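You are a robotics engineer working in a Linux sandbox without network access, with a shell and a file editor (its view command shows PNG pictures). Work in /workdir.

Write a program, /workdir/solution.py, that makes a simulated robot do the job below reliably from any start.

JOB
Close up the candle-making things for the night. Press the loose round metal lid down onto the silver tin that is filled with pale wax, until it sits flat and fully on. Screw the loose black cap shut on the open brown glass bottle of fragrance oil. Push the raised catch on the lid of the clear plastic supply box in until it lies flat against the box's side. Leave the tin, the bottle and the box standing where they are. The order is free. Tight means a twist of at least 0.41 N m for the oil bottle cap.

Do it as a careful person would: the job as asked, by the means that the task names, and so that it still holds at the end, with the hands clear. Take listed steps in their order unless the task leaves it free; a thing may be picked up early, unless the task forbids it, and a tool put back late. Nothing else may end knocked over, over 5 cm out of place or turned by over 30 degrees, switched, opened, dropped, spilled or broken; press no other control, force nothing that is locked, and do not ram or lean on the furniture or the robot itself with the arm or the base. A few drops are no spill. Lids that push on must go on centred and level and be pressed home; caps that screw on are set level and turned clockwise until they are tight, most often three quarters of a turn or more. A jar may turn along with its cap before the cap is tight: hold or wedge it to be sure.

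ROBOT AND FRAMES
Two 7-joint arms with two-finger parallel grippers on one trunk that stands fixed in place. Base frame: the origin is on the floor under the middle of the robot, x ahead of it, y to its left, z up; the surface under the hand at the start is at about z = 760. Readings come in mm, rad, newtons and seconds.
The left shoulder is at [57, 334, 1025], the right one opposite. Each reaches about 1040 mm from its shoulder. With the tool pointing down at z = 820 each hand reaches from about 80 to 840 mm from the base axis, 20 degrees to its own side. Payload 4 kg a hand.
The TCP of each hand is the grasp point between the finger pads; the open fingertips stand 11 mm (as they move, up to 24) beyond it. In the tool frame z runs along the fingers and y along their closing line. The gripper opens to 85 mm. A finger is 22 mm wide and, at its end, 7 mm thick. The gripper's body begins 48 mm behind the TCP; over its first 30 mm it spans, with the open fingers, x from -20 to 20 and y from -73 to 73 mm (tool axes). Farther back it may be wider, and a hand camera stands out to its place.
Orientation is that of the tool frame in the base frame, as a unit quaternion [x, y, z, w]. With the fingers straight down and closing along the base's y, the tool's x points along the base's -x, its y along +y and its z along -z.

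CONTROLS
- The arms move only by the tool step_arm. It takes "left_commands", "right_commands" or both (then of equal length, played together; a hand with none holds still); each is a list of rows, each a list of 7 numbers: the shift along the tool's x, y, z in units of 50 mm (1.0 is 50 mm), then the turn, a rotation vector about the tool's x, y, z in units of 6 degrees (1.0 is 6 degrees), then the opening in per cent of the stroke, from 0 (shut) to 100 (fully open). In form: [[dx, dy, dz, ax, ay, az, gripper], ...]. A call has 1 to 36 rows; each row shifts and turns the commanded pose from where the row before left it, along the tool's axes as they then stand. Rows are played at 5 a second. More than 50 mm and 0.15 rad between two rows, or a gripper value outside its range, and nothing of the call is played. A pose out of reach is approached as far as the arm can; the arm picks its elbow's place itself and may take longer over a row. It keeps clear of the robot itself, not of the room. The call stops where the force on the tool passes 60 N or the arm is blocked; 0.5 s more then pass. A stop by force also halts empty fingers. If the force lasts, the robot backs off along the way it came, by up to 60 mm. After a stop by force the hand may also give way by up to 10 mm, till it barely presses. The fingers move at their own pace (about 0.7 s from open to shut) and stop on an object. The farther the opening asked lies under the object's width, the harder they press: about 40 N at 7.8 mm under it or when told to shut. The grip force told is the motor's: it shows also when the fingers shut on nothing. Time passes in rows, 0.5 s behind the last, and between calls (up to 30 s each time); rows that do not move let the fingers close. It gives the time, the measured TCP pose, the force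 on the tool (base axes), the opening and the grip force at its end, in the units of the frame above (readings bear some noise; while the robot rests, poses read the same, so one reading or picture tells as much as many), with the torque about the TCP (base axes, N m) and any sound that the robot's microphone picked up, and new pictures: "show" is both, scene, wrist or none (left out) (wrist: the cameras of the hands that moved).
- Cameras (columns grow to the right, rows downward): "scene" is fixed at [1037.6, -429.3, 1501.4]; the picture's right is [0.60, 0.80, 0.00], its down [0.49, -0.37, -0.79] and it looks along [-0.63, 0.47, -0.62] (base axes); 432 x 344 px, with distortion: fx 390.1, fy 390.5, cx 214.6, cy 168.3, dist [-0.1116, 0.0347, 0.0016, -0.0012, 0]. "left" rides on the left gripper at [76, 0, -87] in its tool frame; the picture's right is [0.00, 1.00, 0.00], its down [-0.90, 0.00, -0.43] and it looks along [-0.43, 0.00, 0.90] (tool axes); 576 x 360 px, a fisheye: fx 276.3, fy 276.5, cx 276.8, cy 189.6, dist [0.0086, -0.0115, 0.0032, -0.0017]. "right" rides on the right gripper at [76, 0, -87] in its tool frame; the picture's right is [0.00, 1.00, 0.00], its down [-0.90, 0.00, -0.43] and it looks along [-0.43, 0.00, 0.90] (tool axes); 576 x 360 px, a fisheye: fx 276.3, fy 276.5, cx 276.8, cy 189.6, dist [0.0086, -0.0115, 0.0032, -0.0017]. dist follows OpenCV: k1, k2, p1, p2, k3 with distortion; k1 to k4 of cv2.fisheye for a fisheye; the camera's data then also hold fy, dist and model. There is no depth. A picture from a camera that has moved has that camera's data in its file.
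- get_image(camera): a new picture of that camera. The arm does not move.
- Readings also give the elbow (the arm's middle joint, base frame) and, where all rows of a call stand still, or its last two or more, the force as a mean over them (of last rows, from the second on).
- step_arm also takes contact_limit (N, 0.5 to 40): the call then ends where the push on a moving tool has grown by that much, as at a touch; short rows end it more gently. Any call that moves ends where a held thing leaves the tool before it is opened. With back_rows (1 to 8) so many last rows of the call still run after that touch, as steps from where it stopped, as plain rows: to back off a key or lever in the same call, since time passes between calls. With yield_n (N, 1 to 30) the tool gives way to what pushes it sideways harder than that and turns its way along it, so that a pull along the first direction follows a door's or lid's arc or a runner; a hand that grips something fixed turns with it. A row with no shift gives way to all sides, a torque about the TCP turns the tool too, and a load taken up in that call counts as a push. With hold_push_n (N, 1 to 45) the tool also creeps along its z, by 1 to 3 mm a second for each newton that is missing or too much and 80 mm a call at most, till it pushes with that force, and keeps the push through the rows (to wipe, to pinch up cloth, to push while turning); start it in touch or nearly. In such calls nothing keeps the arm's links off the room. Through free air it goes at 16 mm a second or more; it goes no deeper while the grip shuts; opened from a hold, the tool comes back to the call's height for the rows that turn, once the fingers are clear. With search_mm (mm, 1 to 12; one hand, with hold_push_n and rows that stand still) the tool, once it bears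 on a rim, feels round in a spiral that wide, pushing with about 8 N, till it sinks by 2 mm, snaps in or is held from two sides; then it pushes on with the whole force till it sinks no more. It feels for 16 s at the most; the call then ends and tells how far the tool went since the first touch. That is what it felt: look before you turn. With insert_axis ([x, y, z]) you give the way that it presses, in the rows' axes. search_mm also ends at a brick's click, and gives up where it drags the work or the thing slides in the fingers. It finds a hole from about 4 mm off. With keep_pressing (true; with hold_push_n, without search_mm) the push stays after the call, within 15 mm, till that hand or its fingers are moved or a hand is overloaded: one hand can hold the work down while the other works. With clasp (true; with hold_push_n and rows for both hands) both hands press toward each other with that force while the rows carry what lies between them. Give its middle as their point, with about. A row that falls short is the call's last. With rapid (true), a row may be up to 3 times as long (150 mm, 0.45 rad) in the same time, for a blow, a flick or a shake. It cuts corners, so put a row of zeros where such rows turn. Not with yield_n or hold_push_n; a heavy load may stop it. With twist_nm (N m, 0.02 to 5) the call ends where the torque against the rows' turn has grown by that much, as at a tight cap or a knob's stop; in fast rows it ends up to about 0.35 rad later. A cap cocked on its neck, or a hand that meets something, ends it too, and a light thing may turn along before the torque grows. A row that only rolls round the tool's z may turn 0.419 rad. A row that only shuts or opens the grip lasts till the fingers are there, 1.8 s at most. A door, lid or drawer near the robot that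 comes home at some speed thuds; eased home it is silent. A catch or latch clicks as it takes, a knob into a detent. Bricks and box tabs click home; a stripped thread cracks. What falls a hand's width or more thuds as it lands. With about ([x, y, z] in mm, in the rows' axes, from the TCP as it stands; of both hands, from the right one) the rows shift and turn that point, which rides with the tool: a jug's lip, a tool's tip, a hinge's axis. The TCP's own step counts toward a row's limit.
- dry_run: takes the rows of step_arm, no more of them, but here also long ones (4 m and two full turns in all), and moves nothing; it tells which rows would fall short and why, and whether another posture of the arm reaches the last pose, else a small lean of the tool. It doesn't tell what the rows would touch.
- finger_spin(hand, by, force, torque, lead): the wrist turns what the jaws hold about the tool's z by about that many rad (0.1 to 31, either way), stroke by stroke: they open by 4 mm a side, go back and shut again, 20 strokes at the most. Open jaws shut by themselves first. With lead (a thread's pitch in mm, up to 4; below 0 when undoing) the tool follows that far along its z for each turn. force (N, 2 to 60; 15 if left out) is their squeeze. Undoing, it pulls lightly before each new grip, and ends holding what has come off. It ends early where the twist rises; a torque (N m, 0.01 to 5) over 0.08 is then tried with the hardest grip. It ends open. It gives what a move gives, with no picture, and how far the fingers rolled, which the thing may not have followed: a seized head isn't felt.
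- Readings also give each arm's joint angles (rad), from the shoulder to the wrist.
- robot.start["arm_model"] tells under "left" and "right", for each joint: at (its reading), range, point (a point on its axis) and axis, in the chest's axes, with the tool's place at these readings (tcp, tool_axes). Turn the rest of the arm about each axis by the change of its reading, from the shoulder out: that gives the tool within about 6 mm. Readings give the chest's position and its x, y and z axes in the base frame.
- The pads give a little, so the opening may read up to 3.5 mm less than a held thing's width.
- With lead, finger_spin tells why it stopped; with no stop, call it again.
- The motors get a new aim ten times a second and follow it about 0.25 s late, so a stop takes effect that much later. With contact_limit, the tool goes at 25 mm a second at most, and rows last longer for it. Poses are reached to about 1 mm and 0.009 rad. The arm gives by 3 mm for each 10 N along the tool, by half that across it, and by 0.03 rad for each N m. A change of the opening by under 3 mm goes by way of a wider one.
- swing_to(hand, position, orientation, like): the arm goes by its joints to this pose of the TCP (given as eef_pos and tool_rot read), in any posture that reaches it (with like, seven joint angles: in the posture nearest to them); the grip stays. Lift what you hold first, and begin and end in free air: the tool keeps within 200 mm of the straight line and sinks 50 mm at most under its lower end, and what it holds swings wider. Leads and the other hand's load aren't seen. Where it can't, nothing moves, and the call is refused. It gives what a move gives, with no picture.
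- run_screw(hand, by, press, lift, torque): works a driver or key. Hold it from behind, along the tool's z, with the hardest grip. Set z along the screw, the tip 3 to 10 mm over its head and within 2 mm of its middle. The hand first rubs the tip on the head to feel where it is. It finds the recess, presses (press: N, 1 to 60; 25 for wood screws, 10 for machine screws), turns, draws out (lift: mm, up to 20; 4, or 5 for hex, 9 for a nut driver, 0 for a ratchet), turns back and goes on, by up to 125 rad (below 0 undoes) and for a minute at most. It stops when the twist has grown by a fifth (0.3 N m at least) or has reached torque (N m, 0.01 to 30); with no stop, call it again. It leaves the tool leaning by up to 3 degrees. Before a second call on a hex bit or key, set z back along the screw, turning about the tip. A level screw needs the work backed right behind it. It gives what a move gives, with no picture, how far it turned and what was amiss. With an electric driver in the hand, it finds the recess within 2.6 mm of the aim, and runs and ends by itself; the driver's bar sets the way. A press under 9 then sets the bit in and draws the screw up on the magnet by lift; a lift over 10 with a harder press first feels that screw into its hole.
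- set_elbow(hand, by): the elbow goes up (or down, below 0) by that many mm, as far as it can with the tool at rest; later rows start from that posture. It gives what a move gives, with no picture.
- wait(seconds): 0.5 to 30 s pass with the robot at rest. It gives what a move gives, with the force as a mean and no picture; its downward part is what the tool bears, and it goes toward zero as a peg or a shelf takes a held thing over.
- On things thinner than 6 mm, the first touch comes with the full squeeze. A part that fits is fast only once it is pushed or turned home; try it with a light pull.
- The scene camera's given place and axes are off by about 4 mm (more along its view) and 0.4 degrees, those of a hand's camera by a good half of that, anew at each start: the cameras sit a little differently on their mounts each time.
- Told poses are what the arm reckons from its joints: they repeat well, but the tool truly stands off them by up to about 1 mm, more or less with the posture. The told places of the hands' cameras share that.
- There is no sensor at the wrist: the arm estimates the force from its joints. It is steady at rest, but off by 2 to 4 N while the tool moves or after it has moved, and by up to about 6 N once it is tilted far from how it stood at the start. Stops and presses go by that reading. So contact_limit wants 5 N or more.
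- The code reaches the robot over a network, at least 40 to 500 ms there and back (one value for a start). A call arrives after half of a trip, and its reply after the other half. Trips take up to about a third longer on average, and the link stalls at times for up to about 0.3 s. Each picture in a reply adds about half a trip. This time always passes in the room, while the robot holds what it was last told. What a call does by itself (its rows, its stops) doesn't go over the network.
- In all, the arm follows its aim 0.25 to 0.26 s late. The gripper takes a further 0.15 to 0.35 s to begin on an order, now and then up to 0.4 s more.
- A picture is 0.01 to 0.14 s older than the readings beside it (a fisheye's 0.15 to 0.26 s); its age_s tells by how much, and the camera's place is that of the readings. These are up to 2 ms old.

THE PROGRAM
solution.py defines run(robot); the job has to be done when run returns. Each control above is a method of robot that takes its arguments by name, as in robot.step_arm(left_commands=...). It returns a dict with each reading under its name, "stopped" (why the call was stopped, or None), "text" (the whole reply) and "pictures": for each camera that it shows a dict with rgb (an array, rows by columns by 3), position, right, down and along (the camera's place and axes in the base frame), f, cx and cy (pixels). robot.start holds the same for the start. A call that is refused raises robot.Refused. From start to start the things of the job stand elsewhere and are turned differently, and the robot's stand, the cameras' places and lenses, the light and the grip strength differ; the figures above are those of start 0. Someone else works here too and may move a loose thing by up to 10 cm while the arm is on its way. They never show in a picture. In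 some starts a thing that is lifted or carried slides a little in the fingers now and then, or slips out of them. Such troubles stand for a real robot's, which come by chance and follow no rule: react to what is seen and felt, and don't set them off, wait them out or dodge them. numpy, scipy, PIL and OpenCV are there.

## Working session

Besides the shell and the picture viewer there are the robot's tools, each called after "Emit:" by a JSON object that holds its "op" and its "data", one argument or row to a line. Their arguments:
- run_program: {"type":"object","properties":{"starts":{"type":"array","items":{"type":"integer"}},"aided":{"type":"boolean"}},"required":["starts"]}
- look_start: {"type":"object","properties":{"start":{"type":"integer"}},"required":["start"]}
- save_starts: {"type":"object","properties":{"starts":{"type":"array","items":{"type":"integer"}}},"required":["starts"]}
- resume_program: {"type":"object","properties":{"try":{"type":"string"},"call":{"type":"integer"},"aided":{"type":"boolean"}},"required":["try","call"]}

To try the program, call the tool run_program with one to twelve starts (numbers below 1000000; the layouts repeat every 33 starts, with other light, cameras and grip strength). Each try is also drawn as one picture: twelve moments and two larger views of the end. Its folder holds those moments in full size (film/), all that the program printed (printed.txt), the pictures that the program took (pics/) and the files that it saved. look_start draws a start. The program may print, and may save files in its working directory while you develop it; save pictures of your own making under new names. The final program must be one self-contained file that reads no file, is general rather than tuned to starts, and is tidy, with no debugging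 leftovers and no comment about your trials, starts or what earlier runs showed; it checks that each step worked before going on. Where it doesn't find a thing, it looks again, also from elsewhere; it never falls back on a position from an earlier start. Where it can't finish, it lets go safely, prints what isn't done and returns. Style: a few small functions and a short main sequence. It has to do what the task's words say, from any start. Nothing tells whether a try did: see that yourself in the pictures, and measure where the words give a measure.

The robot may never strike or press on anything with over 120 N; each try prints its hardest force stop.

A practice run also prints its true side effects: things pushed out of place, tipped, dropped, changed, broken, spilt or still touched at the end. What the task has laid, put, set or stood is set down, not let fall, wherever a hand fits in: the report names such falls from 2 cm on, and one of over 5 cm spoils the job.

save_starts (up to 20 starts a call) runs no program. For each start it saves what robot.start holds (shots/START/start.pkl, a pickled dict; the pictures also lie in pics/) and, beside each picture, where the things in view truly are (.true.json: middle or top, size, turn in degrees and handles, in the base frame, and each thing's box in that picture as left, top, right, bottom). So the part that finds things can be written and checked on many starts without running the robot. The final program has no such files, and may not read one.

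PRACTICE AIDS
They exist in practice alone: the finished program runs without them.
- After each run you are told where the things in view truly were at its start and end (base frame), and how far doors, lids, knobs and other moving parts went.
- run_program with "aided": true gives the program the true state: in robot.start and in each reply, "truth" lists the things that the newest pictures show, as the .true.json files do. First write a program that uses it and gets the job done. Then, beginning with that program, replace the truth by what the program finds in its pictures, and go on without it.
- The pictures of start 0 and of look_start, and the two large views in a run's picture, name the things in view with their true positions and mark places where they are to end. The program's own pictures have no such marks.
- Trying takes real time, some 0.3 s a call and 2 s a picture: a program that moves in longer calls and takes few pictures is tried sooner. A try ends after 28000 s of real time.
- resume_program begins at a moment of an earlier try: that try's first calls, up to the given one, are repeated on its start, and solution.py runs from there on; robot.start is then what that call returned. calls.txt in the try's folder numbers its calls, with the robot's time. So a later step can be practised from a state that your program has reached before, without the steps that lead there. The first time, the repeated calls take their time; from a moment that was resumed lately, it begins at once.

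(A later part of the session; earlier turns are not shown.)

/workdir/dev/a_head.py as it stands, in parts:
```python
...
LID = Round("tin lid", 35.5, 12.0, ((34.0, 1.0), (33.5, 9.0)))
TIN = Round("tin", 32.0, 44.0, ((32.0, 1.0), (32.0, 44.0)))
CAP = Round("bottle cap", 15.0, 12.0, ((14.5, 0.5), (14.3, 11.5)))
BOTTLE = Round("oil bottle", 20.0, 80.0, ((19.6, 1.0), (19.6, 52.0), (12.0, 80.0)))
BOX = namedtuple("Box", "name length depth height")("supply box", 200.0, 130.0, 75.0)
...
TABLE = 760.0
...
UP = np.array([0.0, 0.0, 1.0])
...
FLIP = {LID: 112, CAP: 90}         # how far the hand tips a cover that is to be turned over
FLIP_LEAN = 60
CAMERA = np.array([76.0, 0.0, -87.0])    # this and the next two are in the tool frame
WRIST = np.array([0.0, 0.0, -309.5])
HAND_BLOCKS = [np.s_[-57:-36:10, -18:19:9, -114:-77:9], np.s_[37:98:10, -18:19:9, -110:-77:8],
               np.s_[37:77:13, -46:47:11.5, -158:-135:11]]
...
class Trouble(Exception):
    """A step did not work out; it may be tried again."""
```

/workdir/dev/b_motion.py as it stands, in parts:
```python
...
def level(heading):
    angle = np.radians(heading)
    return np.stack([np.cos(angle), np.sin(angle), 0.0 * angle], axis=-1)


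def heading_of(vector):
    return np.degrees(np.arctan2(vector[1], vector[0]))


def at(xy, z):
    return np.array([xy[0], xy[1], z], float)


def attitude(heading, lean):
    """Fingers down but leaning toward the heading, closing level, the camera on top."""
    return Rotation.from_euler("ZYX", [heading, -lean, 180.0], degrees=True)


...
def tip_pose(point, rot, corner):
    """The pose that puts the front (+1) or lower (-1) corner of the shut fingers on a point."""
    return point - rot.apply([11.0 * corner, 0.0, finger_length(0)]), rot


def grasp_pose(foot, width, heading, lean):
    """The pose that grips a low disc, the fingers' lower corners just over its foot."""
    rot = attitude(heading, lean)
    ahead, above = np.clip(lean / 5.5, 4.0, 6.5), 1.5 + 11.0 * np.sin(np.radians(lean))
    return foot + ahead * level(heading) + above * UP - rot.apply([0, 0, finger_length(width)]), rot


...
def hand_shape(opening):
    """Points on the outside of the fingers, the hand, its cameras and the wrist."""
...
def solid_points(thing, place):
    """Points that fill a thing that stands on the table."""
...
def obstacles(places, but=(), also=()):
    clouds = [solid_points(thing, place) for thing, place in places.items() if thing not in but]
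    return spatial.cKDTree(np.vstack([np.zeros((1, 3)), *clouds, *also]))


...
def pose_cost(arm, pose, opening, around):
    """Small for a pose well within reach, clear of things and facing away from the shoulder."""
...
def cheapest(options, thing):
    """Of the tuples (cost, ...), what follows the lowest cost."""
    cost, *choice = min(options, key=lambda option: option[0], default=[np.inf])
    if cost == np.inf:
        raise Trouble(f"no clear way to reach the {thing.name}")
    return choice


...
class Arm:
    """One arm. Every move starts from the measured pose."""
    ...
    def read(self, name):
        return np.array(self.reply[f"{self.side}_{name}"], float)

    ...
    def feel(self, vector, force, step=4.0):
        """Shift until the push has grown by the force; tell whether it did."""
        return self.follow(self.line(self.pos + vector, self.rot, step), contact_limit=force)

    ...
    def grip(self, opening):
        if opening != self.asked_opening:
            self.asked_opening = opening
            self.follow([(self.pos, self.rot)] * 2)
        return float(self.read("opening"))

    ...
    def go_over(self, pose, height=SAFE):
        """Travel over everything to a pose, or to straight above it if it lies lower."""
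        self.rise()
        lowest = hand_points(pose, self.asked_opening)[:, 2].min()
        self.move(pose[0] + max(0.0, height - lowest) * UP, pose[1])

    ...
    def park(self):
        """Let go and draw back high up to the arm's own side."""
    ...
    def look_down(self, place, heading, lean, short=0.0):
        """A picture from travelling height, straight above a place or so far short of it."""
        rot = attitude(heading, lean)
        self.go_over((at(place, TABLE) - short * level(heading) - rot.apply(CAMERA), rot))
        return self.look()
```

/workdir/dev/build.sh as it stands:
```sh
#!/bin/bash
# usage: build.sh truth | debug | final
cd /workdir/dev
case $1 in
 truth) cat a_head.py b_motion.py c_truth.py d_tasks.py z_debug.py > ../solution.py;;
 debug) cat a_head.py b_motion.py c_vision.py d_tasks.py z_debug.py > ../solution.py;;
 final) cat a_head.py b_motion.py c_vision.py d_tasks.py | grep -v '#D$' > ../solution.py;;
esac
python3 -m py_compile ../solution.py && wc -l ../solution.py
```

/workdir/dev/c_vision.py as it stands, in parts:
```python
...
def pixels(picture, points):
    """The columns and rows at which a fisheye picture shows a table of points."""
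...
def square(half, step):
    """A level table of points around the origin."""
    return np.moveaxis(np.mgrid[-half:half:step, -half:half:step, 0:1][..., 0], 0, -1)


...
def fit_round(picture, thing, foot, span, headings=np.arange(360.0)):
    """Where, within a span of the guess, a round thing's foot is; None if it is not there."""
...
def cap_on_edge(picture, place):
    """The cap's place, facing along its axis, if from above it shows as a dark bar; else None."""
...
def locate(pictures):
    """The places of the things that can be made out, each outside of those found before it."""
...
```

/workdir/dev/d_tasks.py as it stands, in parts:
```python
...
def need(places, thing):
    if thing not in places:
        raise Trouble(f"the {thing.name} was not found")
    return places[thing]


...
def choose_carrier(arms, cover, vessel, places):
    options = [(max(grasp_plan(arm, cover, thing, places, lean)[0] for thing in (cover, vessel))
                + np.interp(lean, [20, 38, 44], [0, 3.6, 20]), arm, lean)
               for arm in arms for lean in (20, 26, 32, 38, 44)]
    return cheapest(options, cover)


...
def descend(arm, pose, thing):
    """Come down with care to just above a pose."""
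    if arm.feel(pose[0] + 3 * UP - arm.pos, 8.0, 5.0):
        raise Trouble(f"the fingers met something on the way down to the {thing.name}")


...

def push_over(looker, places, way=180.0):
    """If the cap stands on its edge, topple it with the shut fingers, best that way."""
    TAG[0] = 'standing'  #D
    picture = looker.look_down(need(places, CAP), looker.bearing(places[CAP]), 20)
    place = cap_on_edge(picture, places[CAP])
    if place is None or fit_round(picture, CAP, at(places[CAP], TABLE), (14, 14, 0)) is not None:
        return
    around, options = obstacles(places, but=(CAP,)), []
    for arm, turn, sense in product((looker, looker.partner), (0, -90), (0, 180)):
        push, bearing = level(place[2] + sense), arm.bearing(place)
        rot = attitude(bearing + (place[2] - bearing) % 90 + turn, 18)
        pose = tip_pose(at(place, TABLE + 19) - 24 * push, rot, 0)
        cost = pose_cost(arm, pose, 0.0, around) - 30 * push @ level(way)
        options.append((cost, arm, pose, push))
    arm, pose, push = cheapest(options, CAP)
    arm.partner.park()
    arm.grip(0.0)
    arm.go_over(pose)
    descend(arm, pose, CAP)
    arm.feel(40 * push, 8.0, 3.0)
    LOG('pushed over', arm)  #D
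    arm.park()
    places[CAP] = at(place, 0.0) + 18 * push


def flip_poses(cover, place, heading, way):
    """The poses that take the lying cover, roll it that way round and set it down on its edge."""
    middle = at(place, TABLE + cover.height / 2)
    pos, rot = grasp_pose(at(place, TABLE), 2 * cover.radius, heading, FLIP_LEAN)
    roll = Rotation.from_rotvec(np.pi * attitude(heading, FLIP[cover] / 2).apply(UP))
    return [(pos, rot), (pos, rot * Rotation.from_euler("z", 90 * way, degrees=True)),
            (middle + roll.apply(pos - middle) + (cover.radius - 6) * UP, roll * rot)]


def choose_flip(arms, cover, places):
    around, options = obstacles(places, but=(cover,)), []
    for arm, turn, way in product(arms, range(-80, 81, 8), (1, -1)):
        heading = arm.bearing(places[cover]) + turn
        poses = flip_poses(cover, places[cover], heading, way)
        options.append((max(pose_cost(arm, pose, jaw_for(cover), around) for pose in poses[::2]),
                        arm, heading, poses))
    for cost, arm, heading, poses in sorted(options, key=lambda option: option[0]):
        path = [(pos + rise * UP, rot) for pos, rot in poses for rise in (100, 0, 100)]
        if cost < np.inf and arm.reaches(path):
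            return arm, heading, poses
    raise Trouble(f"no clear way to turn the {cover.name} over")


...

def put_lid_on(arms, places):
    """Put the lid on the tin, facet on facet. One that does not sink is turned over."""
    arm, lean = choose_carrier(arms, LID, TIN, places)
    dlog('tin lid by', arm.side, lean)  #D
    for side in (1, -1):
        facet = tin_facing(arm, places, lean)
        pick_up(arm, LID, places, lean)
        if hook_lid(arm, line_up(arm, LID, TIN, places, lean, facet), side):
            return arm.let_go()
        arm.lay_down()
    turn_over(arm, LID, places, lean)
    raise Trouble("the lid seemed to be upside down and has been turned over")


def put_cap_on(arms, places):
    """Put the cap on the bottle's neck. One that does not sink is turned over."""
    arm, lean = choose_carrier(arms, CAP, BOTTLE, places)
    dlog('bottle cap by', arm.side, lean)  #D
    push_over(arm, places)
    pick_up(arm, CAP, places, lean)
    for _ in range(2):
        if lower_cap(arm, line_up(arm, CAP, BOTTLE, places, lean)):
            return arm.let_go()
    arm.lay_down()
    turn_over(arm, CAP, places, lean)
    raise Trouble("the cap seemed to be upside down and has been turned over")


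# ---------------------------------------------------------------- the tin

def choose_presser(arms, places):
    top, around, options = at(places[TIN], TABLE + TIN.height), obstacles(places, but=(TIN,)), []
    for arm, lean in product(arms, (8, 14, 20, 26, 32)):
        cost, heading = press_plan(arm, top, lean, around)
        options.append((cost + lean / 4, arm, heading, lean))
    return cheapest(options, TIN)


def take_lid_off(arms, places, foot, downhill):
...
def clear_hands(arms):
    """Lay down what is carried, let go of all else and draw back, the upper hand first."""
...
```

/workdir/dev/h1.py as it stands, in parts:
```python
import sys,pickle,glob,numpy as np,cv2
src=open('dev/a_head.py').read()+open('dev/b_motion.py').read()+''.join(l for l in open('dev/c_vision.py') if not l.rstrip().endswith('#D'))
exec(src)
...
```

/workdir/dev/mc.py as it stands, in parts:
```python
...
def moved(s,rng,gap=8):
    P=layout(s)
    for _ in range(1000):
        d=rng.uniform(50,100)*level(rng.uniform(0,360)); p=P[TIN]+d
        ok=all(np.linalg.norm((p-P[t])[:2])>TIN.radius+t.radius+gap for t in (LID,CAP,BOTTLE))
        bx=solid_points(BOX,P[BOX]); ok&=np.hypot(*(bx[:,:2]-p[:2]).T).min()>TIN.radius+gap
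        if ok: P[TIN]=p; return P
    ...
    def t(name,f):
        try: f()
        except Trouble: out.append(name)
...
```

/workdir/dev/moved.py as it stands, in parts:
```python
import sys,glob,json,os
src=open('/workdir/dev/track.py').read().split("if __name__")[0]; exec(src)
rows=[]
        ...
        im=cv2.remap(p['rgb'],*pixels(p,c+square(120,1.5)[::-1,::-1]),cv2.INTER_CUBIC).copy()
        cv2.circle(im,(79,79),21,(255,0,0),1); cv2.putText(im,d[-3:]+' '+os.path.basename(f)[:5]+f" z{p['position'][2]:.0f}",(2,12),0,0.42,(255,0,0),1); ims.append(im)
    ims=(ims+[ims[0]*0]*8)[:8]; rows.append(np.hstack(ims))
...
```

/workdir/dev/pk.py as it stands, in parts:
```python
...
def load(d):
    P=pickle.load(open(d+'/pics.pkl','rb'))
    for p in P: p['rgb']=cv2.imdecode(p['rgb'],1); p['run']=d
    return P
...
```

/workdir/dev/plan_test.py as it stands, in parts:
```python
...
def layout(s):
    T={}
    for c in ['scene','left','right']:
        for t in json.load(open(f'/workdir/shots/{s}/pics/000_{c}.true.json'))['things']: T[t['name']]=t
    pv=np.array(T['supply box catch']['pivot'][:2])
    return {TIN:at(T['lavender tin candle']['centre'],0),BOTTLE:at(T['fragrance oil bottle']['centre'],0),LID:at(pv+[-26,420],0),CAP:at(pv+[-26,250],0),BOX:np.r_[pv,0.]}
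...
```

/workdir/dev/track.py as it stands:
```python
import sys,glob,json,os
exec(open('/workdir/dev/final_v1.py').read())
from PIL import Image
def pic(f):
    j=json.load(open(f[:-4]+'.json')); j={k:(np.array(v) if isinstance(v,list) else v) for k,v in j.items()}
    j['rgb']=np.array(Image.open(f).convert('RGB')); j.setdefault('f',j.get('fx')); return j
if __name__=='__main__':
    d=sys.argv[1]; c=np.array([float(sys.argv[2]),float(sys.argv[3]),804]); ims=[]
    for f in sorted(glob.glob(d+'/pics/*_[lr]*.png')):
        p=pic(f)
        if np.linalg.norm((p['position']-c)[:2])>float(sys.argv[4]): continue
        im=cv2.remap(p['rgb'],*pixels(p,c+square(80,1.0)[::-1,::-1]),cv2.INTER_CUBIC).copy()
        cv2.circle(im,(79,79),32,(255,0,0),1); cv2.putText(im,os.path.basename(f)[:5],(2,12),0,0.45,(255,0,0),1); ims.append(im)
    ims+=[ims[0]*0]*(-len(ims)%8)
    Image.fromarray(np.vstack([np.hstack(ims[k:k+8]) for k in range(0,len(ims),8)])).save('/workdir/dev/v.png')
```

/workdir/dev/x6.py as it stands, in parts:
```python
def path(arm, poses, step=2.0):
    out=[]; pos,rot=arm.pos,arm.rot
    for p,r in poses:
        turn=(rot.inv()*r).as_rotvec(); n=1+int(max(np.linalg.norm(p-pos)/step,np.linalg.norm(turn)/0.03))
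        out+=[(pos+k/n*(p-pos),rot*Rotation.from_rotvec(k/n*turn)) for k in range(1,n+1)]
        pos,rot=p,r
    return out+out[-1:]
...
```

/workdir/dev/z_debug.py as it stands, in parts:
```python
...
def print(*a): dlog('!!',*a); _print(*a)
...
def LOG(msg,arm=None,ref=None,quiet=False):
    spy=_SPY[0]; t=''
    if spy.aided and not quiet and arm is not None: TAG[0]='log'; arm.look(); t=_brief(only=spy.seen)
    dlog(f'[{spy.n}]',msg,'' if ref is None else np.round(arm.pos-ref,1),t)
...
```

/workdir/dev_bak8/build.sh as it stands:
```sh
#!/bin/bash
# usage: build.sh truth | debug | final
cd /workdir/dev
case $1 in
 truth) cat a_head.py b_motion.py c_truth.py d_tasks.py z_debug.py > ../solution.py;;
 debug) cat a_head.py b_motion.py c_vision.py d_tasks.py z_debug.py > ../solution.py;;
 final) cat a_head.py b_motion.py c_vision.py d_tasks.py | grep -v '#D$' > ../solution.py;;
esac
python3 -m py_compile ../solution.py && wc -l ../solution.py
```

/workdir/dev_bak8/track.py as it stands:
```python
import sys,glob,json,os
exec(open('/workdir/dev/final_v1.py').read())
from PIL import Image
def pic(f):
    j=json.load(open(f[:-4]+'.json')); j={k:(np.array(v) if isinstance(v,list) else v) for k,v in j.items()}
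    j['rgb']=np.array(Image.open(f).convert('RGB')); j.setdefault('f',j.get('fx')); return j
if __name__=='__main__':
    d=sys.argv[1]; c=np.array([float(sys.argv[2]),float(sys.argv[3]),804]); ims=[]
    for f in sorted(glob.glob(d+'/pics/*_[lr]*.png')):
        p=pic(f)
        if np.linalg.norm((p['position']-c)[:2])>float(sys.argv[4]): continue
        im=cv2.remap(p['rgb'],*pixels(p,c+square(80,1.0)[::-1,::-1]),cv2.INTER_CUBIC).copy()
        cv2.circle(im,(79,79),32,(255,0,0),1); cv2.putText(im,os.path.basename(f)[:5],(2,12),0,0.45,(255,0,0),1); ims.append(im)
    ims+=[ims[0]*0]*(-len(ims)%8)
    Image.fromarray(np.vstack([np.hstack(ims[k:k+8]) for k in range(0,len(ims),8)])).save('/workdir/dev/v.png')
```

```bash
cd /workdir; python3 - <<'EOF'
import glob,os
exec(open('/workdir/dev/track.py').read().split("if __name__")[0].replace('final_v1','final_v3'))
d='runs/071_start240'; c=np.array([745,100,775.]); ims=[]
fs=sorted(glob.glob(d+'/pics/*_[lr]*.png'))
for f in fs:
    p=pic(f)
    if np.linalg.norm((p['position']-c)[:2])>200 or os.path.basename(f).startswith('000'): continue
    im=cv2.remap(p['rgb'],*pixels(p,c+square(160,1.5)[::-1,::-1]),cv2.INTER_CUBIC).copy()
    cv2.putText(im,os.path.basename(f)[:5]+f" z{p['position'][2]:.0f}",(2,12),0,0.42,(255,0,0),1); ims.append(im)
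ims=ims[:18]; ims+=[ims[0]*0]*(-len(ims)%6)
Image.fromarray(np.vstack([np.hstack(ims[k:k+6]) for k in range(0,len(ims),6)])).save('/workdir/dev/v.png')
print([os.path.basename(f)[:5] for f in fs])
print(locate([pic(f) for f in fs[-6:]]))
EOF
```

```text
['000_l', '000_r', '006_l', '008_l', '011_l', '013_r', '015_r', '018_r', '021_l', '024_l', '028_l', '030_l', '033_l', '035_l', '038_r', '040_r', '042_r', '045_l', '048_l', '065_l', '086_l', '098_l', '100_l', '103_l', '105_r', '107_r', '110_r', '113_l', '116_l', '126_l', '130_l', '141_r', '150_l', '336_l', '338_l', '340_l', '343_r', '345_r', '347_r', '350_r', '373_r', '378_l', '380_l', '382_l', '384_r', '386_r', '388_r', '391_l', '393_l', '395_l', '397_r', '399_r', '401_r', '403_l', '405_l', '407_l', '409_r', '411_r', '414_r', '416_l', '418_l', '420_l', '422_r', '424_r', '426_r', '428_l', '430_l', '433_l', '435_r', '437_r', '439_r', '441_l', '443_l', '445_l', '447_r', '449_r', '451_r', '454_l', '456_l', '458_l', '460_r', '462_r', '464_r', '466_l', '468_l', '470_l', '472_r', '474_r', '476_r', '479_l', '481_l', '483_l', '485_r', '487_r', '489_r']
{Round(name='tin', radius=32.0, height=44.0, rings=((32.0, 1.0), (32.0, 44.0))): array([739. ,  79.5,   0. ]), Box(name='supply box', length=200.0, depth=130.0, height=75.0): array([ 712., -171.,    0.]), Round(name='oil bottle', radius=20.0, height=80.0, rings=((19.6, 1.0), (19.6, 52.0), (12.0, 80.0))): array([728.5, -12. ,   0. ]), Round(name='tin lid', radius=35.5, height=12.0, rings=((34.0, 1.0), (33.5, 9.0))): array([791.5, 126. ,   0. ])}
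```

View /workdir/dev/v.png

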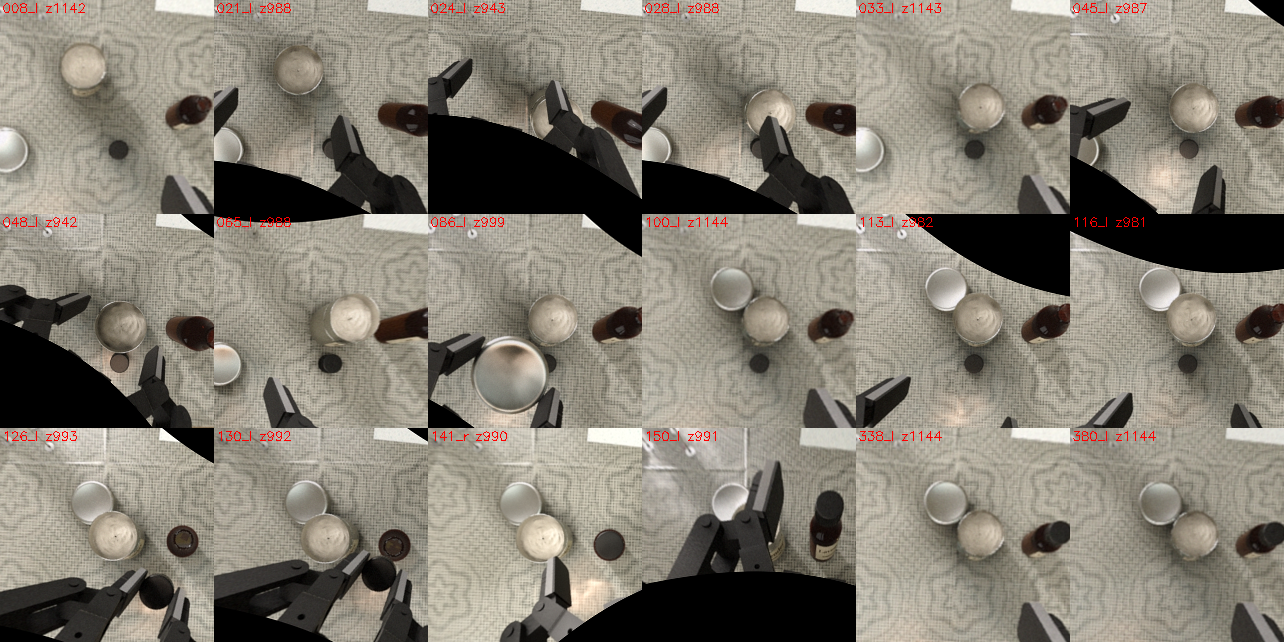

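```bash
cd /workdir; cat dev/mc.py dev/plan_test.py; cat dev/mc2.py
```

```text
exec(open('/workdir/dev/plan_test.py').read().split("if __name__")[0])
import sys
def moved(s,rng,gap=8):
    P=layout(s)
    for _ in range(1000):
        d=rng.uniform(50,100)*level(rng.uniform(0,360)); p=P[TIN]+d
        ok=all(np.linalg.norm((p-P[t])[:2])>TIN.radius+t.radius+gap for t in (LID,CAP,BOTTLE))
        bx=solid_points(BOX,P[BOX]); ok&=np.hypot(*(bx[:,:2]-p[:2]).T).min()>TIN.radius+gap
        if ok: P[TIN]=p; return P
def trial(P):
    out=[]
    def t(name,f):
        try: f()
        except Trouble: out.append(name)
    t('lid',lambda: choose_carrier(arms,LID,TIN,P))
    Q={k:v for k,v in P.items() if k!=LID}
    t('press',lambda: choose_presser(arms,Q))
    t('cap',lambda: choose_carrier(arms,CAP,BOTTLE,Q))
    R={k:v for k,v in Q.items() if k!=CAP}
    t('hold',lambda: choose_holder(arms,R))
    return out
if __name__=='__main__':
    rng=np.random.default_rng(int(sys.argv[1])); n=0; bad=0
    for s in range(33):
        for k in range(int(sys.argv[2])):
            P=moved(s,rng,15); o=trial(P); n+=1
            if o:
                bad+=1; _print(s,o,'tin',P[TIN][:2].round(),'bottle',P[BOTTLE][:2].round(),{t.name[-3:]:round(np.linalg.norm((P[TIN]-P[t])[:2])) for t in (BOTTLE,LID,CAP)},'box',round(np.hypot(*(solid_points(BOX,P[BOX])[:,:2]-P[TIN][:2]).T).min()),flush=True)
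    _print(bad,'/',n)
import sys
exec(open('/workdir/solution.py').read())
import json,pickle,time
def layout(s):
    T={}
    for c in ['scene','left','right']:
        for t in json.load(open(f'/workdir/shots/{s}/pics/000_{c}.true.json'))['things']: T[t['name']]=t
    pv=np.array(T['supply box catch']['pivot'][:2])
    return {TIN:at(T['lavender tin candle']['centre'],0),BOTTLE:at(T['fragrance oil bottle']['centre'],0),LID:at(pv+[-26,420],0),CAP:at(pv+[-26,250],0),BOX:np.r_[pv,0.]}
class Rb: start={}
arms=[Arm(Rb,'left'),Arm(Rb,'right')]; arms[0].partner=arms[1]; arms[1].partner=arms[0]
def plan(P):
    P=dict(P); o=''
    for c,v in((LID,TIN),(CAP,BOTTLE)):
        a,l=choose_carrier(arms,c,v,P); o+=f' | {a.side[0]} {l} '+' '.join(f'{x[0]:.0f}/{x[1]-a.bearing(P[t_]):.0f}' for t_ in (c,v) for x in [grasp_plan(a,c,t_,P,l)]); del P[c]
    a,h,l=choose_presser(arms,P); o+=f' | press {a.side[0]} {l}'
    h,hd,th,l,sw=choose_holder(arms,P); o+=f' | hold {h.side[0]} {hd}({hd-h.bearing(P[BOTTLE]):.0f}) c{pose_cost(h,hold_pose(P[BOTTLE],hd),62.,obstacles(P,but=(BOTTLE,))):.0f} top {th-sw}..{th}({th-sw/2-h.partner.bearing(P[BOTTLE]):.0f}) lean {l} {_LOG[-1][12:]}'
    return o
if __name__=='__main__':
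    H=spatial.cKDTree(hand_points(hold_pose((0,0),0.),40.))
    for lean in (0,8,16,24,32,40): print(lean,[round(H.query(hand_points(turn_pose((0,0),h,lean),44.))[0].min()) for h in range(0,131,5)])
    for s in range(33):
        t=time.time(); print(s,plan(layout(s)),f'{time.time()-t:.1f}s')
exec(open('/workdir/dev/mc.py').read().split("if __name__")[0].replace("exec(open('/workdir/dev/plan_test.py').read().split(\"","exec(open('/workdir/dev/plan_test.py').read().split(\"if __name__\")[0])#") if 0 else open('/workdir/dev/plan_test.py').read().split("if __name__")[0])
src=open('/workdir/dev/mc.py').read(); exec(src[src.index('def moved'):src.index('def trial')])
import collections,sys
rng=np.random.default_rng(int(sys.argv[1])); C=collections.Counter()
for s in range(33):
    for k in range(10):
        P=moved(s,rng,15)
        try: a,l=choose_carrier(arms,LID,TIN,P); C[l]+=1
        except Trouble: C['none']+=1; l=99
        if l>38: _print(s,l,P[TIN][:2].round())
_print(C)
```

```bash
cd /workdir; bash dev/build.sh debug; cat > dev/mc3.py <<'EOF'
exec(open('/workdir/dev/plan_test.py').read().split("if __name__")[0])
src=open('/workdir/dev/mc.py').read(); exec(src[src.index('def moved'):src.index('def trial')])
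import collections,sys
def dropped(s,rng,cover):
    P=moved(s,rng,15) if rng.random()<0.35 else layout(s)
    vessel=TIN if cover==LID else BOTTLE
    if cover==CAP: del P[LID]
    for _ in range(1000):
        p=P[vessel]+(cover.radius+vessel.radius+rng.uniform(0,40))*level(rng.uniform(0,360))
        ok=all(np.linalg.norm((p-P[t])[:2])>cover.radius+t.radius for t in P if t not in (cover,BOX))
        ok&=np.hypot(*(solid_points(BOX,P[BOX])[:,:2]-p[:2]).T).min()>cover.radius
        if ok: P[cover]=p; return P
if __name__=='__main__':
    cover=[LID,CAP][int(sys.argv[1])]; vessel=TIN if cover==LID else BOTTLE
    rng=np.random.default_rng(1); C=collections.Counter(); bad=[]; t=time.time()
    for s in range(33):
        for k in range(6):
            P=dropped(s,rng,cover)
            try: a,l=choose_carrier(arms,cover,vessel,P); C[l]+=1
            except Trouble: C['none']+=1; bad.append((s,{t.name:p for t,p in P.items()}))
    pickle.dump(bad,open(f'/workdir/dev/bad{sys.argv[1]}.pkl','wb'))
    _print(cover.name,C,time.time()-t)
EOF
python3 dev/mc3.py 0 & python3 dev/mc3.py 1; wait
```

```text
1283 ../solution.py
tin lid Counter({20: 112, 'none': 33, 26: 25, 32: 19, 38: 8, 44: 1}) 68.08591818809509
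bottle cap Counter({20: 90, 'none': 72, 26: 15, 38: 11, 32: 6, 44: 4}) 101.44211673736572
```

```bash
cd /workdir; python3 - <<'EOF'
p='dev/a_head.py'; s=open(p).read()
s=s.replace('''    """A step did not work out; it may be tried again."""
''','''    """A step did not work out; it may be tried again."""


class NoWay(Trouble):
    """No pose for a step is both clear and within reach."""
''')
s=s.replace('''FLIP_LEAN = 60
''','''FLIP_LEAN = 60
PUSH = 60.0                  # how far a cover that is hemmed in is pushed at a time
EASY_REACH = 640.0           # from the base axis
''')
open(p,'w').write(s)
p='dev/b_motion.py'; s=open(p).read()
s=s.replace('raise Trouble(f"no clear way to reach','raise NoWay(f"no clear way to reach')
open(p,'w').write(s)
p='dev/d_tasks.py'; s=open(p).read()
s=s.replace('raise Trouble(f"no clear way to turn','raise NoWay(f"no clear way to turn')
old=s[s.index('def push_over('):s.index('def flip_poses(')]
new='''def nudge(arm, pose, vector, cover):
    """Bring the shut fingers down beside the cover and push it lightly."""
    arm.partner.park()
    arm.grip(0.0)
    arm.go_over(pose)
    descend(arm, pose, cover)
    arm.feel(vector, 8.0, 3.0)
    LOG('nudged', arm, pose[0] + vector)  #D
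    arm.park()


def choose_push(arms, cover, places):
    """The arm, its pose and the shift that push the lying cover sideways into the open."""
    around, options = obstacles(places, but=(cover,)), []
    for arm, turn, side, lean in product(arms, range(-80, 81, 8), (90, -90), (20, 32, 44)):
        heading = arm.bearing(places[cover]) + turn
        way = level(heading + side)
        path = at(places[cover], TABLE) + np.linspace(0, PUSH, 5)[:, None] * way
        gaps = around.query(path)[0] - cover.radius
        awkward = np.maximum(0, 80 - gaps) + np.abs(np.hypot(*path.T[:2]) - EASY_REACH) / 2
        if gaps.min() < min(gaps[0], 3) - 1 or awkward[-1] > awkward[0] - 5:
            continue
        poses = [grasp_pose(foot - (cover.radius + 14) * way - 2 * UP, 0.0, heading, lean)
                 for foot in path]
        cost = max(pose_cost(arm, pose, 0.0, around) for pose in poses)
        options.append((cost + awkward[-1] + lean / 10, arm, poses[0], (PUSH + 7) * way))
    return cheapest(options, cover)


def push_over(looker, places, way=180.0):
    """If the cap stands on its edge, topple it with the shut fingers, best that way."""
    TAG[0] = 'standing'  #D
    picture = looker.look_down(need(places, CAP), looker.bearing(places[CAP]), 20)
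    place = cap_on_edge(picture, places[CAP])
    if place is None or fit_round(picture, CAP, at(places[CAP], TABLE), (14, 14, 0)) is not None:
        return
    around, options = obstacles(places, but=(CAP,)), []
    for arm, turn, sense in product((looker, looker.partner), (0, -90), (0, 180)):
        push, bearing = level(place[2] + sense), arm.bearing(place)
        rot = attitude(bearing + (place[2] - bearing) % 90 + turn, 18)
        pose = tip_pose(at(place, TABLE + 19) - 24 * push, rot, 0)
        cost = pose_cost(arm, pose, 0.0, around) - 30 * push @ level(way)
        options.append((cost, arm, pose, push))
    arm, pose, push = cheapest(options, CAP)
    nudge(arm, pose, 40 * push, CAP)
    places[CAP] = at(place, 0.0) + 18 * push


'''
s=s.replace(old,new)
s=s.replace('''    raise Trouble("the cap seemed to be upside down and has been turned over")
''','''    raise Trouble("the cap seemed to be upside down and has been turned over")


def put_on(arms, cover, places):
    """Put a cover on its vessel. One that is hemmed in is pushed into the open for the next try."""
    try:
        (put_lid_on if cover == LID else put_cap_on)(arms, places)
    except NoWay:
        clear_hands(arms)
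        nudge(*choose_push(arms, cover, places), cover)
        raise
    del places[cover]
''')
s=s.replace('''        put_lid_on(arms, places)
        del places[LID]
''','''        put_on(arms, LID, places)
''').replace('''        put_cap_on(arms, places)
        del places[CAP]
''','''        put_on(arms, CAP, places)
''')
open(p,'w').write(s)
EOF
bash dev/build.sh debug; cat > dev/mc4.py <<'EOF'
exec(open('/workdir/dev/plan_test.py').read().split("if __name__")[0])
import collections
Arm.reaches=lambda s,p:True
cover=[LID,CAP][int(sys.argv[1])]; vessel=TIN if cover==LID else BOTTLE
N={t.name:t for t in (LID,CAP,TIN,BOTTLE,BOX)}; C=collections.Counter(); F=collections.Counter()
for s,Q in pickle.load(open(f'/workdir/dev/bad{sys.argv[1]}.pkl','rb')):
    P={N[k]:v for k,v in Q.items()}; got=None; flip=None
    for n in range(1,6):
        try: a,pose,v=choose_push(arms,cover,P)
        except NoWay: break
        P[cover]=P[cover]+v*PUSH/(PUSH+7)
        if got is None:
            try: choose_carrier(arms,cover,vessel,P); got=n
            except NoWay: pass
        try: choose_flip(arms,cover,P); flip=flip or n
        except NoWay: pass
        if got and flip: break
    C[got]+=1; F[flip]+=1
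    if not got: _print(s,'pushes',n-1,{k:(v-P[vessel])[:2].round().tolist() for k,v in Q.items() if k!=vessel.name},P[vessel][:2].round(),(P[cover]-P[vessel])[:2].round())
_print(cover.name,'carry',C,'flip',F)
EOF
python3 dev/mc4.py 0 > /tmp/a.txt & python3 dev/mc4.py 1 > /tmp/b.txt; wait; cat /tmp/a.txt; tail -25 /tmp/b.txt
```

```text
1321 ../solution.py
2 pushes 0 {'oil bottle': [-38.0, -92.0], 'tin lid': [49.0, -83.0], 'bottle cap': [-118.0, -159.0], 'supply box': [-92.0, -409.0]} [748. 189.] [ 49. -83.]
5 pushes 0 {'oil bottle': [-192.0, -127.0], 'tin lid': [16.0, -105.0], 'bottle cap': [-165.0, -21.0], 'supply box': [-139.0, -271.0]} [795.  51.] [  16. -105.]
5 pushes 1 {'oil bottle': [-192.0, -127.0], 'tin lid': [9.0, -79.0], 'bottle cap': [-165.0, -21.0], 'supply box': [-139.0, -271.0]} [795.  51.] [  53. -120.]
6 pushes 0 {'oil bottle': [-145.0, -81.0], 'tin lid': [75.0, -6.0], 'bottle cap': [-200.0, -46.0], 'supply box': [-174.0, -296.0]} [780.  26.] [75. -6.]
7 pushes 0 {'oil bottle': [-74.0, -121.0], 'tin lid': [-1.0, -79.0], 'bottle cap': [-176.0, -106.0], 'supply box': [-150.0, -356.0]} [856. 136.] [ -1. -79.]
7 pushes 0 {'oil bottle': [-66.0, -134.0], 'tin lid': [45.0, -63.0], 'bottle cap': [-168.0, -119.0], 'supply box': [-142.0, -369.0]} [848. 149.] [ 45. -63.]
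9 pushes 0 {'oil bottle': [-64.0, -147.0], 'tin lid': [-47.0, -88.0], 'bottle cap': [-115.0, -54.0], 'supply box': [-89.0, -304.0]} [795. 134.] [-47. -88.]
10 pushes 0 {'oil bottle': [-62.0, -166.0], 'tin lid': [-57.0, -79.0], 'bottle cap': [-201.0, -292.0], 'supply box': [-175.0, -542.0]} [881. 322.] [-57. -79.]
11 pushes 0 {'oil bottle': [-68.0, -161.0], 'tin lid': [-50.0, -91.0], 'bottle cap': [-106.0, -90.0], 'supply box': [-80.0, -340.0]} [786.  70.] [-50. -91.]
15 pushes 0 {'oil bottle': [-31.0, -89.0], 'tin lid': [34.0, -60.0], 'bottle cap': [-94.0, -154.0], 'supply box': [-68.0, -404.0]} [724. 134.] [ 34. -60.]
15 pushes 0 {'oil bottle': [-31.0, -89.0], 'tin lid': [40.0, -97.0], 'bottle cap': [-94.0, -154.0], 'supply box': [-68.0, -404.0]} [724. 134.] [ 40. -97.]
17 pushes 0 {'oil bottle': [-54.0, -137.0], 'tin lid': [-29.0, -63.0], 'bottle cap': [-146.0, -164.0], 'supply box': [-120.0, -414.0]} [776. 194.] [-29. -63.]
17 pushes 0 {'oil bottle': [-54.0, -137.0], 'tin lid': [-22.0, -81.0], 'bottle cap': [-146.0, -164.0], 'supply box': [-120.0, -414.0]} [776. 194.] [-22. -81.]
19 pushes 0 {'oil bottle': [-114.0, -136.0], 'tin lid': [-25.0, -95.0], 'bottle cap': [-194.0, -67.0], 'supply box': [-168.0, -317.0]} [874.  47.] [-25. -95.]
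19 pushes 1 {'oil bottle': [-30.0, -155.0], 'tin lid': [67.0, -54.0], 'bottle cap': [-110.0, -86.0], 'supply box': [-84.0, -336.0]} [790.  66.] [  37. -106.]
19 pushes 0 {'oil bottle': [-30.0, -155.0], 'tin lid': [77.0, 10.0], 'bottle cap': [-110.0, -86.0], 'supply box': [-84.0, -336.0]} [790.  66.] [77. 10.]
20 pushes 0 {'oil bottle': [-157.0, -146.0], 'tin lid': [19.0, -70.0], 'bottle cap': [-104.0, -1.0], 'supply box': [-78.0, -251.0]} [784.  81.] [ 19. -70.]
22 pushes 0 {'oil bottle': [-195.0, -155.0], 'tin lid': [33.0, -67.0], 'bottle cap': [-138.0, 10.0], 'supply box': [-112.0, -240.0]} [768.  70.] [ 33. -67.]
22 pushes 0 {'oil bottle': [-241.0, -273.0], 'tin lid': [36.0, -61.0], 'bottle cap': [-184.0, -108.0], 'supply box': [-158.0, -358.0]} [814. 188.] [ 36. -61.]
25 pushes 0 {'oil bottle': [-129.0, -101.0], 'tin lid': [-89.0, -56.0], 'bottle cap': [-100.0, -188.0], 'supply box': [-74.0, -438.0]} [730. 218.] [-89. -56.]
29 pushes 0 {'oil bottle': [-235.0, -288.0], 'tin lid': [66.0, 19.0], 'bottle cap': [-235.0, -228.0], 'supply box': [-209.0, -478.0]} [915. 308.] [66. 19.]
30 pushes 0 {'oil bottle': [-187.0, -300.0], 'tin lid': [35.0, -66.0], 'bottle cap': [-117.0, -192.0], 'supply box': [-91.0, -442.0]} [797. 272.] [ 35. -66.]
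tin lid carry Counter({None: 22, 1: 11}) flip Counter({None: 22, 1: 8, 2: 3})
20 pushes 0 {'tin': [89.0, 215.0], 'bottle cap': [51.0, 8.0], 'supply box': [79.0, -105.0]} [627. -65.] [51.  8.]
21 pushes 0 {'tin': [-113.0, 209.0], 'bottle cap': [37.0, -39.0], 'supply box': [-102.0, -315.0]} [758.  95.] [ 37. -39.]
21 pushes 0 {'tin': [-69.0, 252.0], 'bottle cap': [71.0, -15.0], 'supply box': [-102.0, -315.0]} [758.  95.] [ 71. -15.]
21 pushes 0 {'tin': [-43.0, 202.0], 'bottle cap': [17.0, -33.0], 'supply box': [-102.0, -315.0]} [758.  95.] [ 17. -33.]
22 pushes 0 {'tin': [195.0, 155.0], 'bottle cap': [19.0, -38.0], 'supply box': [83.0, -85.0]} [573. -85.] [ 19. -38.]
22 pushes 0 {'tin': [241.0, 273.0], 'bottle cap': [19.0, -33.0], 'supply box': [83.0, -85.0]} [573. -85.] [ 19. -33.]
24 pushes 0 {'tin': [91.0, 309.0], 'bottle cap': [31.0, -56.0], 'supply box': [-26.0, -195.0]} [682.  25.] [ 31. -56.]
24 pushes 0 {'tin': [91.0, 309.0], 'bottle cap': [46.0, -4.0], 'supply box': [-26.0, -195.0]} [682.  25.] [46. -4.]
24 pushes 0 {'tin': [41.0, 354.0], 'bottle cap': [43.0, 10.0], 'supply box': [-26.0, -195.0]} [682.  25.] [43. 10.]
25 pushes 0 {'tin': [129.0, 101.0], 'bottle cap': [29.0, 22.0], 'supply box': [55.0, -337.0]} [601. 117.] [29. 22.]
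26 pushes 0 {'tin': [126.0, 289.0], 'bottle cap': [-35.0, -26.0], 'supply box': [-36.0, -149.0]} [692. -21.] [-35. -26.]
27 pushes 0 {'tin': [29.0, 250.0], 'bottle cap': [70.0, -10.0], 'supply box': [-89.0, -276.0]} [745.  56.] [ 70. -10.]
27 pushes 0 {'tin': [29.0, 250.0], 'bottle cap': [35.0, 29.0], 'supply box': [-89.0, -276.0]} [745.  56.] [35. 29.]
29 pushes 0 {'tin': [151.0, 269.0], 'bottle cap': [24.0, -69.0], 'supply box': [26.0, -190.0]} [680.  20.] [ 24. -69.]
29 pushes 0 {'tin': [159.0, 208.0], 'bottle cap': [41.0, -48.0], 'supply box': [26.0, -190.0]} [680.  20.] [ 41. -48.]
29 pushes 0 {'tin': [235.0, 288.0], 'bottle cap': [35.0, 10.0], 'supply box': [26.0, -190.0]} [680.  20.] [35. 10.]
30 pushes 0 {'tin': [187.0, 300.0], 'bottle cap': [20.0, -38.0], 'supply box': [96.0, -142.0]} [610. -28.] [ 20. -38.]
31 pushes 0 {'tin': [84.0, 150.0], 'bottle cap': [37.0, -22.0], 'supply box': [11.0, -308.0]} [695.  38.] [ 37. -22.]
32 pushes 0 {'tin': [17.0, 70.0], 'bottle cap': [16.0, -33.0], 'supply box': [-110.0, -401.0]} [716. 181.] [ 16. -33.]
32 pushes 0 {'tin': [-130.0, 159.0], 'bottle cap': [47.0, -24.0], 'supply box': [-110.0, -401.0]} [716. 181.] [ 47. -24.]
32 pushes 0 {'tin': [-0.0, 97.0], 'bottle cap': [43.0, 57.0], 'supply box': [-110.0, -401.0]} [716. 181.] [43. 57.]
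32 pushes 0 {'tin': [-57.0, 107.0], 'bottle cap': [36.0, -29.0], 'supply box': [-110.0, -401.0]} [716. 181.] [ 36. -29.]
32 pushes 0 {'tin': [-57.0, 107.0], 'bottle cap': [36.0, 2.0], 'supply box': [-110.0, -401.0]} [716. 181.] [36.  2.]
32 pushes 0 {'tin': [-95.0, 161.0], 'bottle cap': [41.0, -11.0], 'supply box': [-110.0, -401.0]} [716. 181.] [ 41. -11.]
bottle cap carry Counter({None: 72}) flip Counter({None: 72})
```

```bash
cd /workdir; grep -n "swing_to" runs/071_start240/calls.txt | head -8; sed -n 68,92p runs/071_start240/calls.txt | awk '{printf "%s:%s:%s  ", $1,$2,substr($4,1,4)}'
python3 - <<'EOF'
p='dev/a_head.py'; s=open(p).read()
s=s.replace('''PUSH = 60.0                  # how far a cover that is hemmed in is pushed at a time''','''DRAG = 60.0                  # how far a cover that is hemmed in is dragged at a time''')
open(p,'w').write(s)
p='dev/d_tasks.py'; s=open(p).read()
b=open('dev_bak8/d_tasks.py').read()
old=s[s.index('def nudge('):s.index('def flip_poses(')]
new=b[b.index('def push_over('):b.index('def flip_poses(')]
s=s.replace(old,new)
old=s[s.index('def put_on('):s.index('# ---------------------------------------------------------------- the tin')]
new='''def choose_drag(arms, cover, places):
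    """The arm, its pose with a fingertip on the lying cover, and the shift into the open."""
    around, drags, options = obstacles(places, but=(cover,)), [], []
    top = at(places[cover], TABLE + cover.height)
    for way in level(np.arange(0, 360, 15)):
        path = top + np.linspace(0, DRAG, 9)[:, None] * way
        gaps = around.query(path)[0] - cover.radius
        awkward = np.maximum(0, 80 - gaps) + np.abs(np.hypot(*path.T[:2]) - EASY_REACH) / 2
        if gaps.min() > min(gaps[0], 3) - 1 and awkward[-1] < awkward[0] - 5:
            drags.append((awkward[-1], DRAG * way))
    away = top - around.data[around.query(top)[1]]
    spot = top + (cover.radius - 9) / 2 * level(heading_of(away))
    for arm, turn, lean, spin in product(arms, range(-72, 73, 18), (8, 20, 32, 44), (0, -90, 90)):
        rot = attitude(arm.bearing(top) + turn, lean) * Rotation.from_euler("z", spin, degrees=True)
        pos = spot - min(rot.apply(hand_shape(0.0)), key=lambda point: point[2])
        for awkward, shift in drags:
            cost = max(pose_cost(arm, (pos + part * shift, rot), 0.0, around) for part in (0, 0.5, 1))
            options.append((cost + awkward + lean / 10, arm, (pos, rot), shift))
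    return cheapest(options, cover)


def drag_clear(arms, cover, places):
    arm, pose, shift = choose_drag(arms, cover, places)
    arm.grip(0.0)
    arm.go_over(pose)
    arm.feel(pose[0] - 8 * UP - arm.pos, 6.0, 3.0)
    LOG(f'drag {arm.side} {shift.round()} F {arm.read("ft_force")}', arm, pose[0])  #D
    arm.shift(shift - 2 * UP, 4.0)
    LOG(f'dragged F {arm.read("ft_force")}', arm, pose[0] + shift)  #D


def put_on(arms, cover, places):
    """Put a cover on its vessel. One that is hemmed in is dragged clear for the next try."""
    try:
        (put_lid_on if cover == LID else put_cap_on)(arms, places)
    except NoWay:
        clear_hands(arms)
        drag_clear(arms, cover, places)
        raise
    del places[cover]


'''
s=s.replace(old,new)
open(p,'w').write(s)
EOF
bash dev/build.sh debug; sed -i 's/choose_push(arms,cover,P)/choose_drag(arms,cover,P)/; s/v\*PUSH\/(PUSH+7)/v/' dev/mc4.py
time (python3 dev/mc4.py 0 > /tmp/a.txt & python3 dev/mc4.py 1 > /tmp/b.txt; wait); cat /tmp/a.txt; tail -12 /tmp/b.txt
```

```text
1:1 8.2 s swing_to
2:2 16.2 s swing_to
77:77 135.4 s swing_to
114:114 192.9 s swing_to
119:119 202.6 s swing_to
121:121 211.1 s swing_to
288:288 423.4 s swing_to
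294:294 438.1 s swing_to
68:116.6:step  69:116.7:get_  70:118.6:step  71:120.6:step  72:126.9:step  73:128.7:step  74:130.8:step  75:132.2:step  76:134.0:step  77:135.4:swin  78:138.0:step  79:138.1:get_  80:140.0:step  81:140.1:get_  82:142.5:step  83:142.6:get_  84:145.3:step  85:145.5:get_  86:147.4:step  87:147.5:get_  88:150.1:step  89:150.2:get_  90:156.9:step  91:157.9:step  92:158.0:get_  1329 ../solution.py
7 pushes 0 {'oil bottle': [-74.0, -121.0], 'tin lid': [-1.0, -79.0], 'bottle cap': [-176.0, -106.0], 'supply box': [-150.0, -356.0]} [856. 136.] [ -1. -79.]
7 pushes 2 {'oil bottle': [-66.0, -134.0], 'tin lid': [45.0, -63.0], 'bottle cap': [-168.0, -119.0], 'supply box': [-142.0, -369.0]} [848. 149.] [  61. -181.]
9 pushes 0 {'oil bottle': [-64.0, -147.0], 'tin lid': [-47.0, -88.0], 'bottle cap': [-115.0, -54.0], 'supply box': [-89.0, -304.0]} [795. 134.] [-47. -88.]
11 pushes 0 {'oil bottle': [-68.0, -161.0], 'tin lid': [-50.0, -91.0], 'bottle cap': [-106.0, -90.0], 'supply box': [-80.0, -340.0]} [786.  70.] [-50. -91.]
29 pushes 0 {'oil bottle': [-235.0, -288.0], 'tin lid': [66.0, 19.0], 'bottle cap': [-235.0, -228.0], 'supply box': [-209.0, -478.0]} [915. 308.] [66. 19.]
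tin lid carry Counter({1: 23, 2: 5, None: 5}) flip Counter({1: 25, None: 4, 2: 4})
10 pushes 0 {'tin': [9.0, 129.0], 'bottle cap': [58.0, 13.0], 'supply box': [-113.0, -376.0]} [819. 156.] [58. 13.]
10 pushes 0 {'tin': [9.0, 129.0], 'bottle cap': [31.0, 18.0], 'supply box': [-113.0, -376.0]} [819. 156.] [31. 18.]
10 pushes 0 {'tin': [94.0, 164.0], 'bottle cap': [38.0, -9.0], 'supply box': [-113.0, -376.0]} [819. 156.] [38. -9.]
11 pushes 0 {'tin': [47.0, 249.0], 'bottle cap': [34.0, -17.0], 'supply box': [-12.0, -179.0]} [718. -91.] [ 34. -17.]
16 pushes 0 {'tin': [-146.0, 358.0], 'bottle cap': [18.0, -43.0], 'supply box': [-128.0, -148.0]} [ 834. -122.] [ 18. -43.]
16 pushes 0 {'tin': [-132.0, 411.0], 'bottle cap': [66.0, 21.0], 'supply box': [-128.0, -148.0]} [ 834. -122.] [66. 21.]
19 pushes 0 {'tin': [30.0, 155.0], 'bottle cap': [41.0, -34.0], 'supply box': [-54.0, -181.0]} [760. -89.] [ 41. -34.]
19 pushes 0 {'tin': [30.0, 155.0], 'bottle cap': [45.0, 6.0], 'supply box': [-54.0, -181.0]} [760. -89.] [45.  6.]
bottle cap carry Counter({1: 61, None: 8, 2: 3}) flip Counter({1: 55, None: 11, 2: 6})
real	4m8.135s
user	5m3.694s
sys	0m0.162s
```

Emit:
{"op": "resume_program", "data": {
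  "try": "071_start240",
  "call": 77,
  "aided": true
}}

```text
start 240: the program ran to its end; ended at 796 s after 431 calls; force stops 0; side effects: none; picture: runs/072_start240/film.png
truly, at the start (base frame, mm): lavender tin candle middle [795.0, 134.0, 782.0], turned -63.0 degrees; fragrance oil bottle middle [731.0, -13.0, 800.0], turned -53.0 degrees; supply box catch middle [698.0, -170.0, 813.0], turned to 80.0 degrees (shut 0.0, open 80.0); dye bottle cap middle [739.0, -239.0, 805.0], turned -176.0 degrees; dye bottle middle [738.0, -222.0, 805.0], turned -176.0 degrees; dye bottle cap middle [737.0, -167.0, 805.0], turned -178.0 degrees; dye bottle middle [737.0, -150.0, 805.0], turned -178.0 degrees; dye bottle cap middle [730.0, -244.0, 774.0], turned 3.0 degrees; dye bottle middle [729.0, -227.0, 774.0], turned 3.0 degrees; supply box lid middle [769.0, -170.0, 829.0], turned to -0.0 degrees (shut 0.0, open 115.0); dye bottle cap middle [727.0, -183.0, 774.0], turned -178.0 degrees; dye bottle middle [727.0, -166.0, 774.0], turned -178.0 degrees; long tealight wick middle [772.0, -210.0, 810.0], turned -90.0 degrees; dye bottle cap middle [757.0, -248.0, 774.0], turned 2.0 degrees; long tealight wick middle [738.0, -98.0, 810.0], turned -90.0 degrees; dye bottle middle [757.0, -231.0, 774.0], turned 2.0 degrees
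truly, at the end (base frame, mm): lavender tin candle middle [753.0, 73.0, 782.0], turned -58.0 degrees; fragrance oil bottle middle [731.0, -13.0, 800.0], turned -51.0 degrees; supply box catch middle [708.0, -172.0, 804.0], turned to -0.0 degrees (shut 0.0, open 80.0); dye bottle cap middle [744.0, -239.0, 805.0], turned -175.0 degrees; dye bottle middle [743.0, -222.0, 805.0], turned -175.0 degrees; dye bottle cap middle [736.0, -245.0, 774.0], turned 4.0 degrees; dye bottle middle [734.0, -228.0, 774.0], turned 4.0 degrees; dye bottle cap middle [741.0, -168.0, 805.0], turned -177.0 degrees; dye bottle cap middle [732.0, -184.0, 774.0], turned -177.0 degrees; supply box lid middle [773.0, -170.0, 829.0], turned to -0.0 degrees (shut 0.0, open 115.0); dye bottle middle [740.0, -151.0, 805.0], turned -177.0 degrees; dye bottle cap middle [763.0, -248.0, 774.0], turned 3.0 degrees; long tealight wick middle [777.0, -210.0, 810.0], turned -89.0 degrees; dye bottle middle [762.0, -231.0, 774.0], turned 3.0 degrees; dye bottle middle [731.0, -167.0, 774.0], turned -177.0 degrees; lift-out tray middle [774.0, -170.0, 804.0], turned -89.0 degrees
truly, parts that move: supply box catch turns from 0 (shut) to 80 (open) degrees: 80 at the start, -0 to 80 on the way, -0 at the end; supply box lid turns from 0 (shut) to 115 (open) degrees: -0 at the start, -0 to -0 on the way, -0 at the end
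Trouble with pressing the lid on the tin: no clear way to reach the tin lid
Done with screwing the cap on the bottle: it resists with 0.60 N m
Done with pushing in the box's catch: it lies flat
Trouble with pressing the lid on the tin: the tin lid has slipped in the fingers
Done with pressing the lid on the tin: all round it stands 0.0 to 0.1 mm over its seat
```

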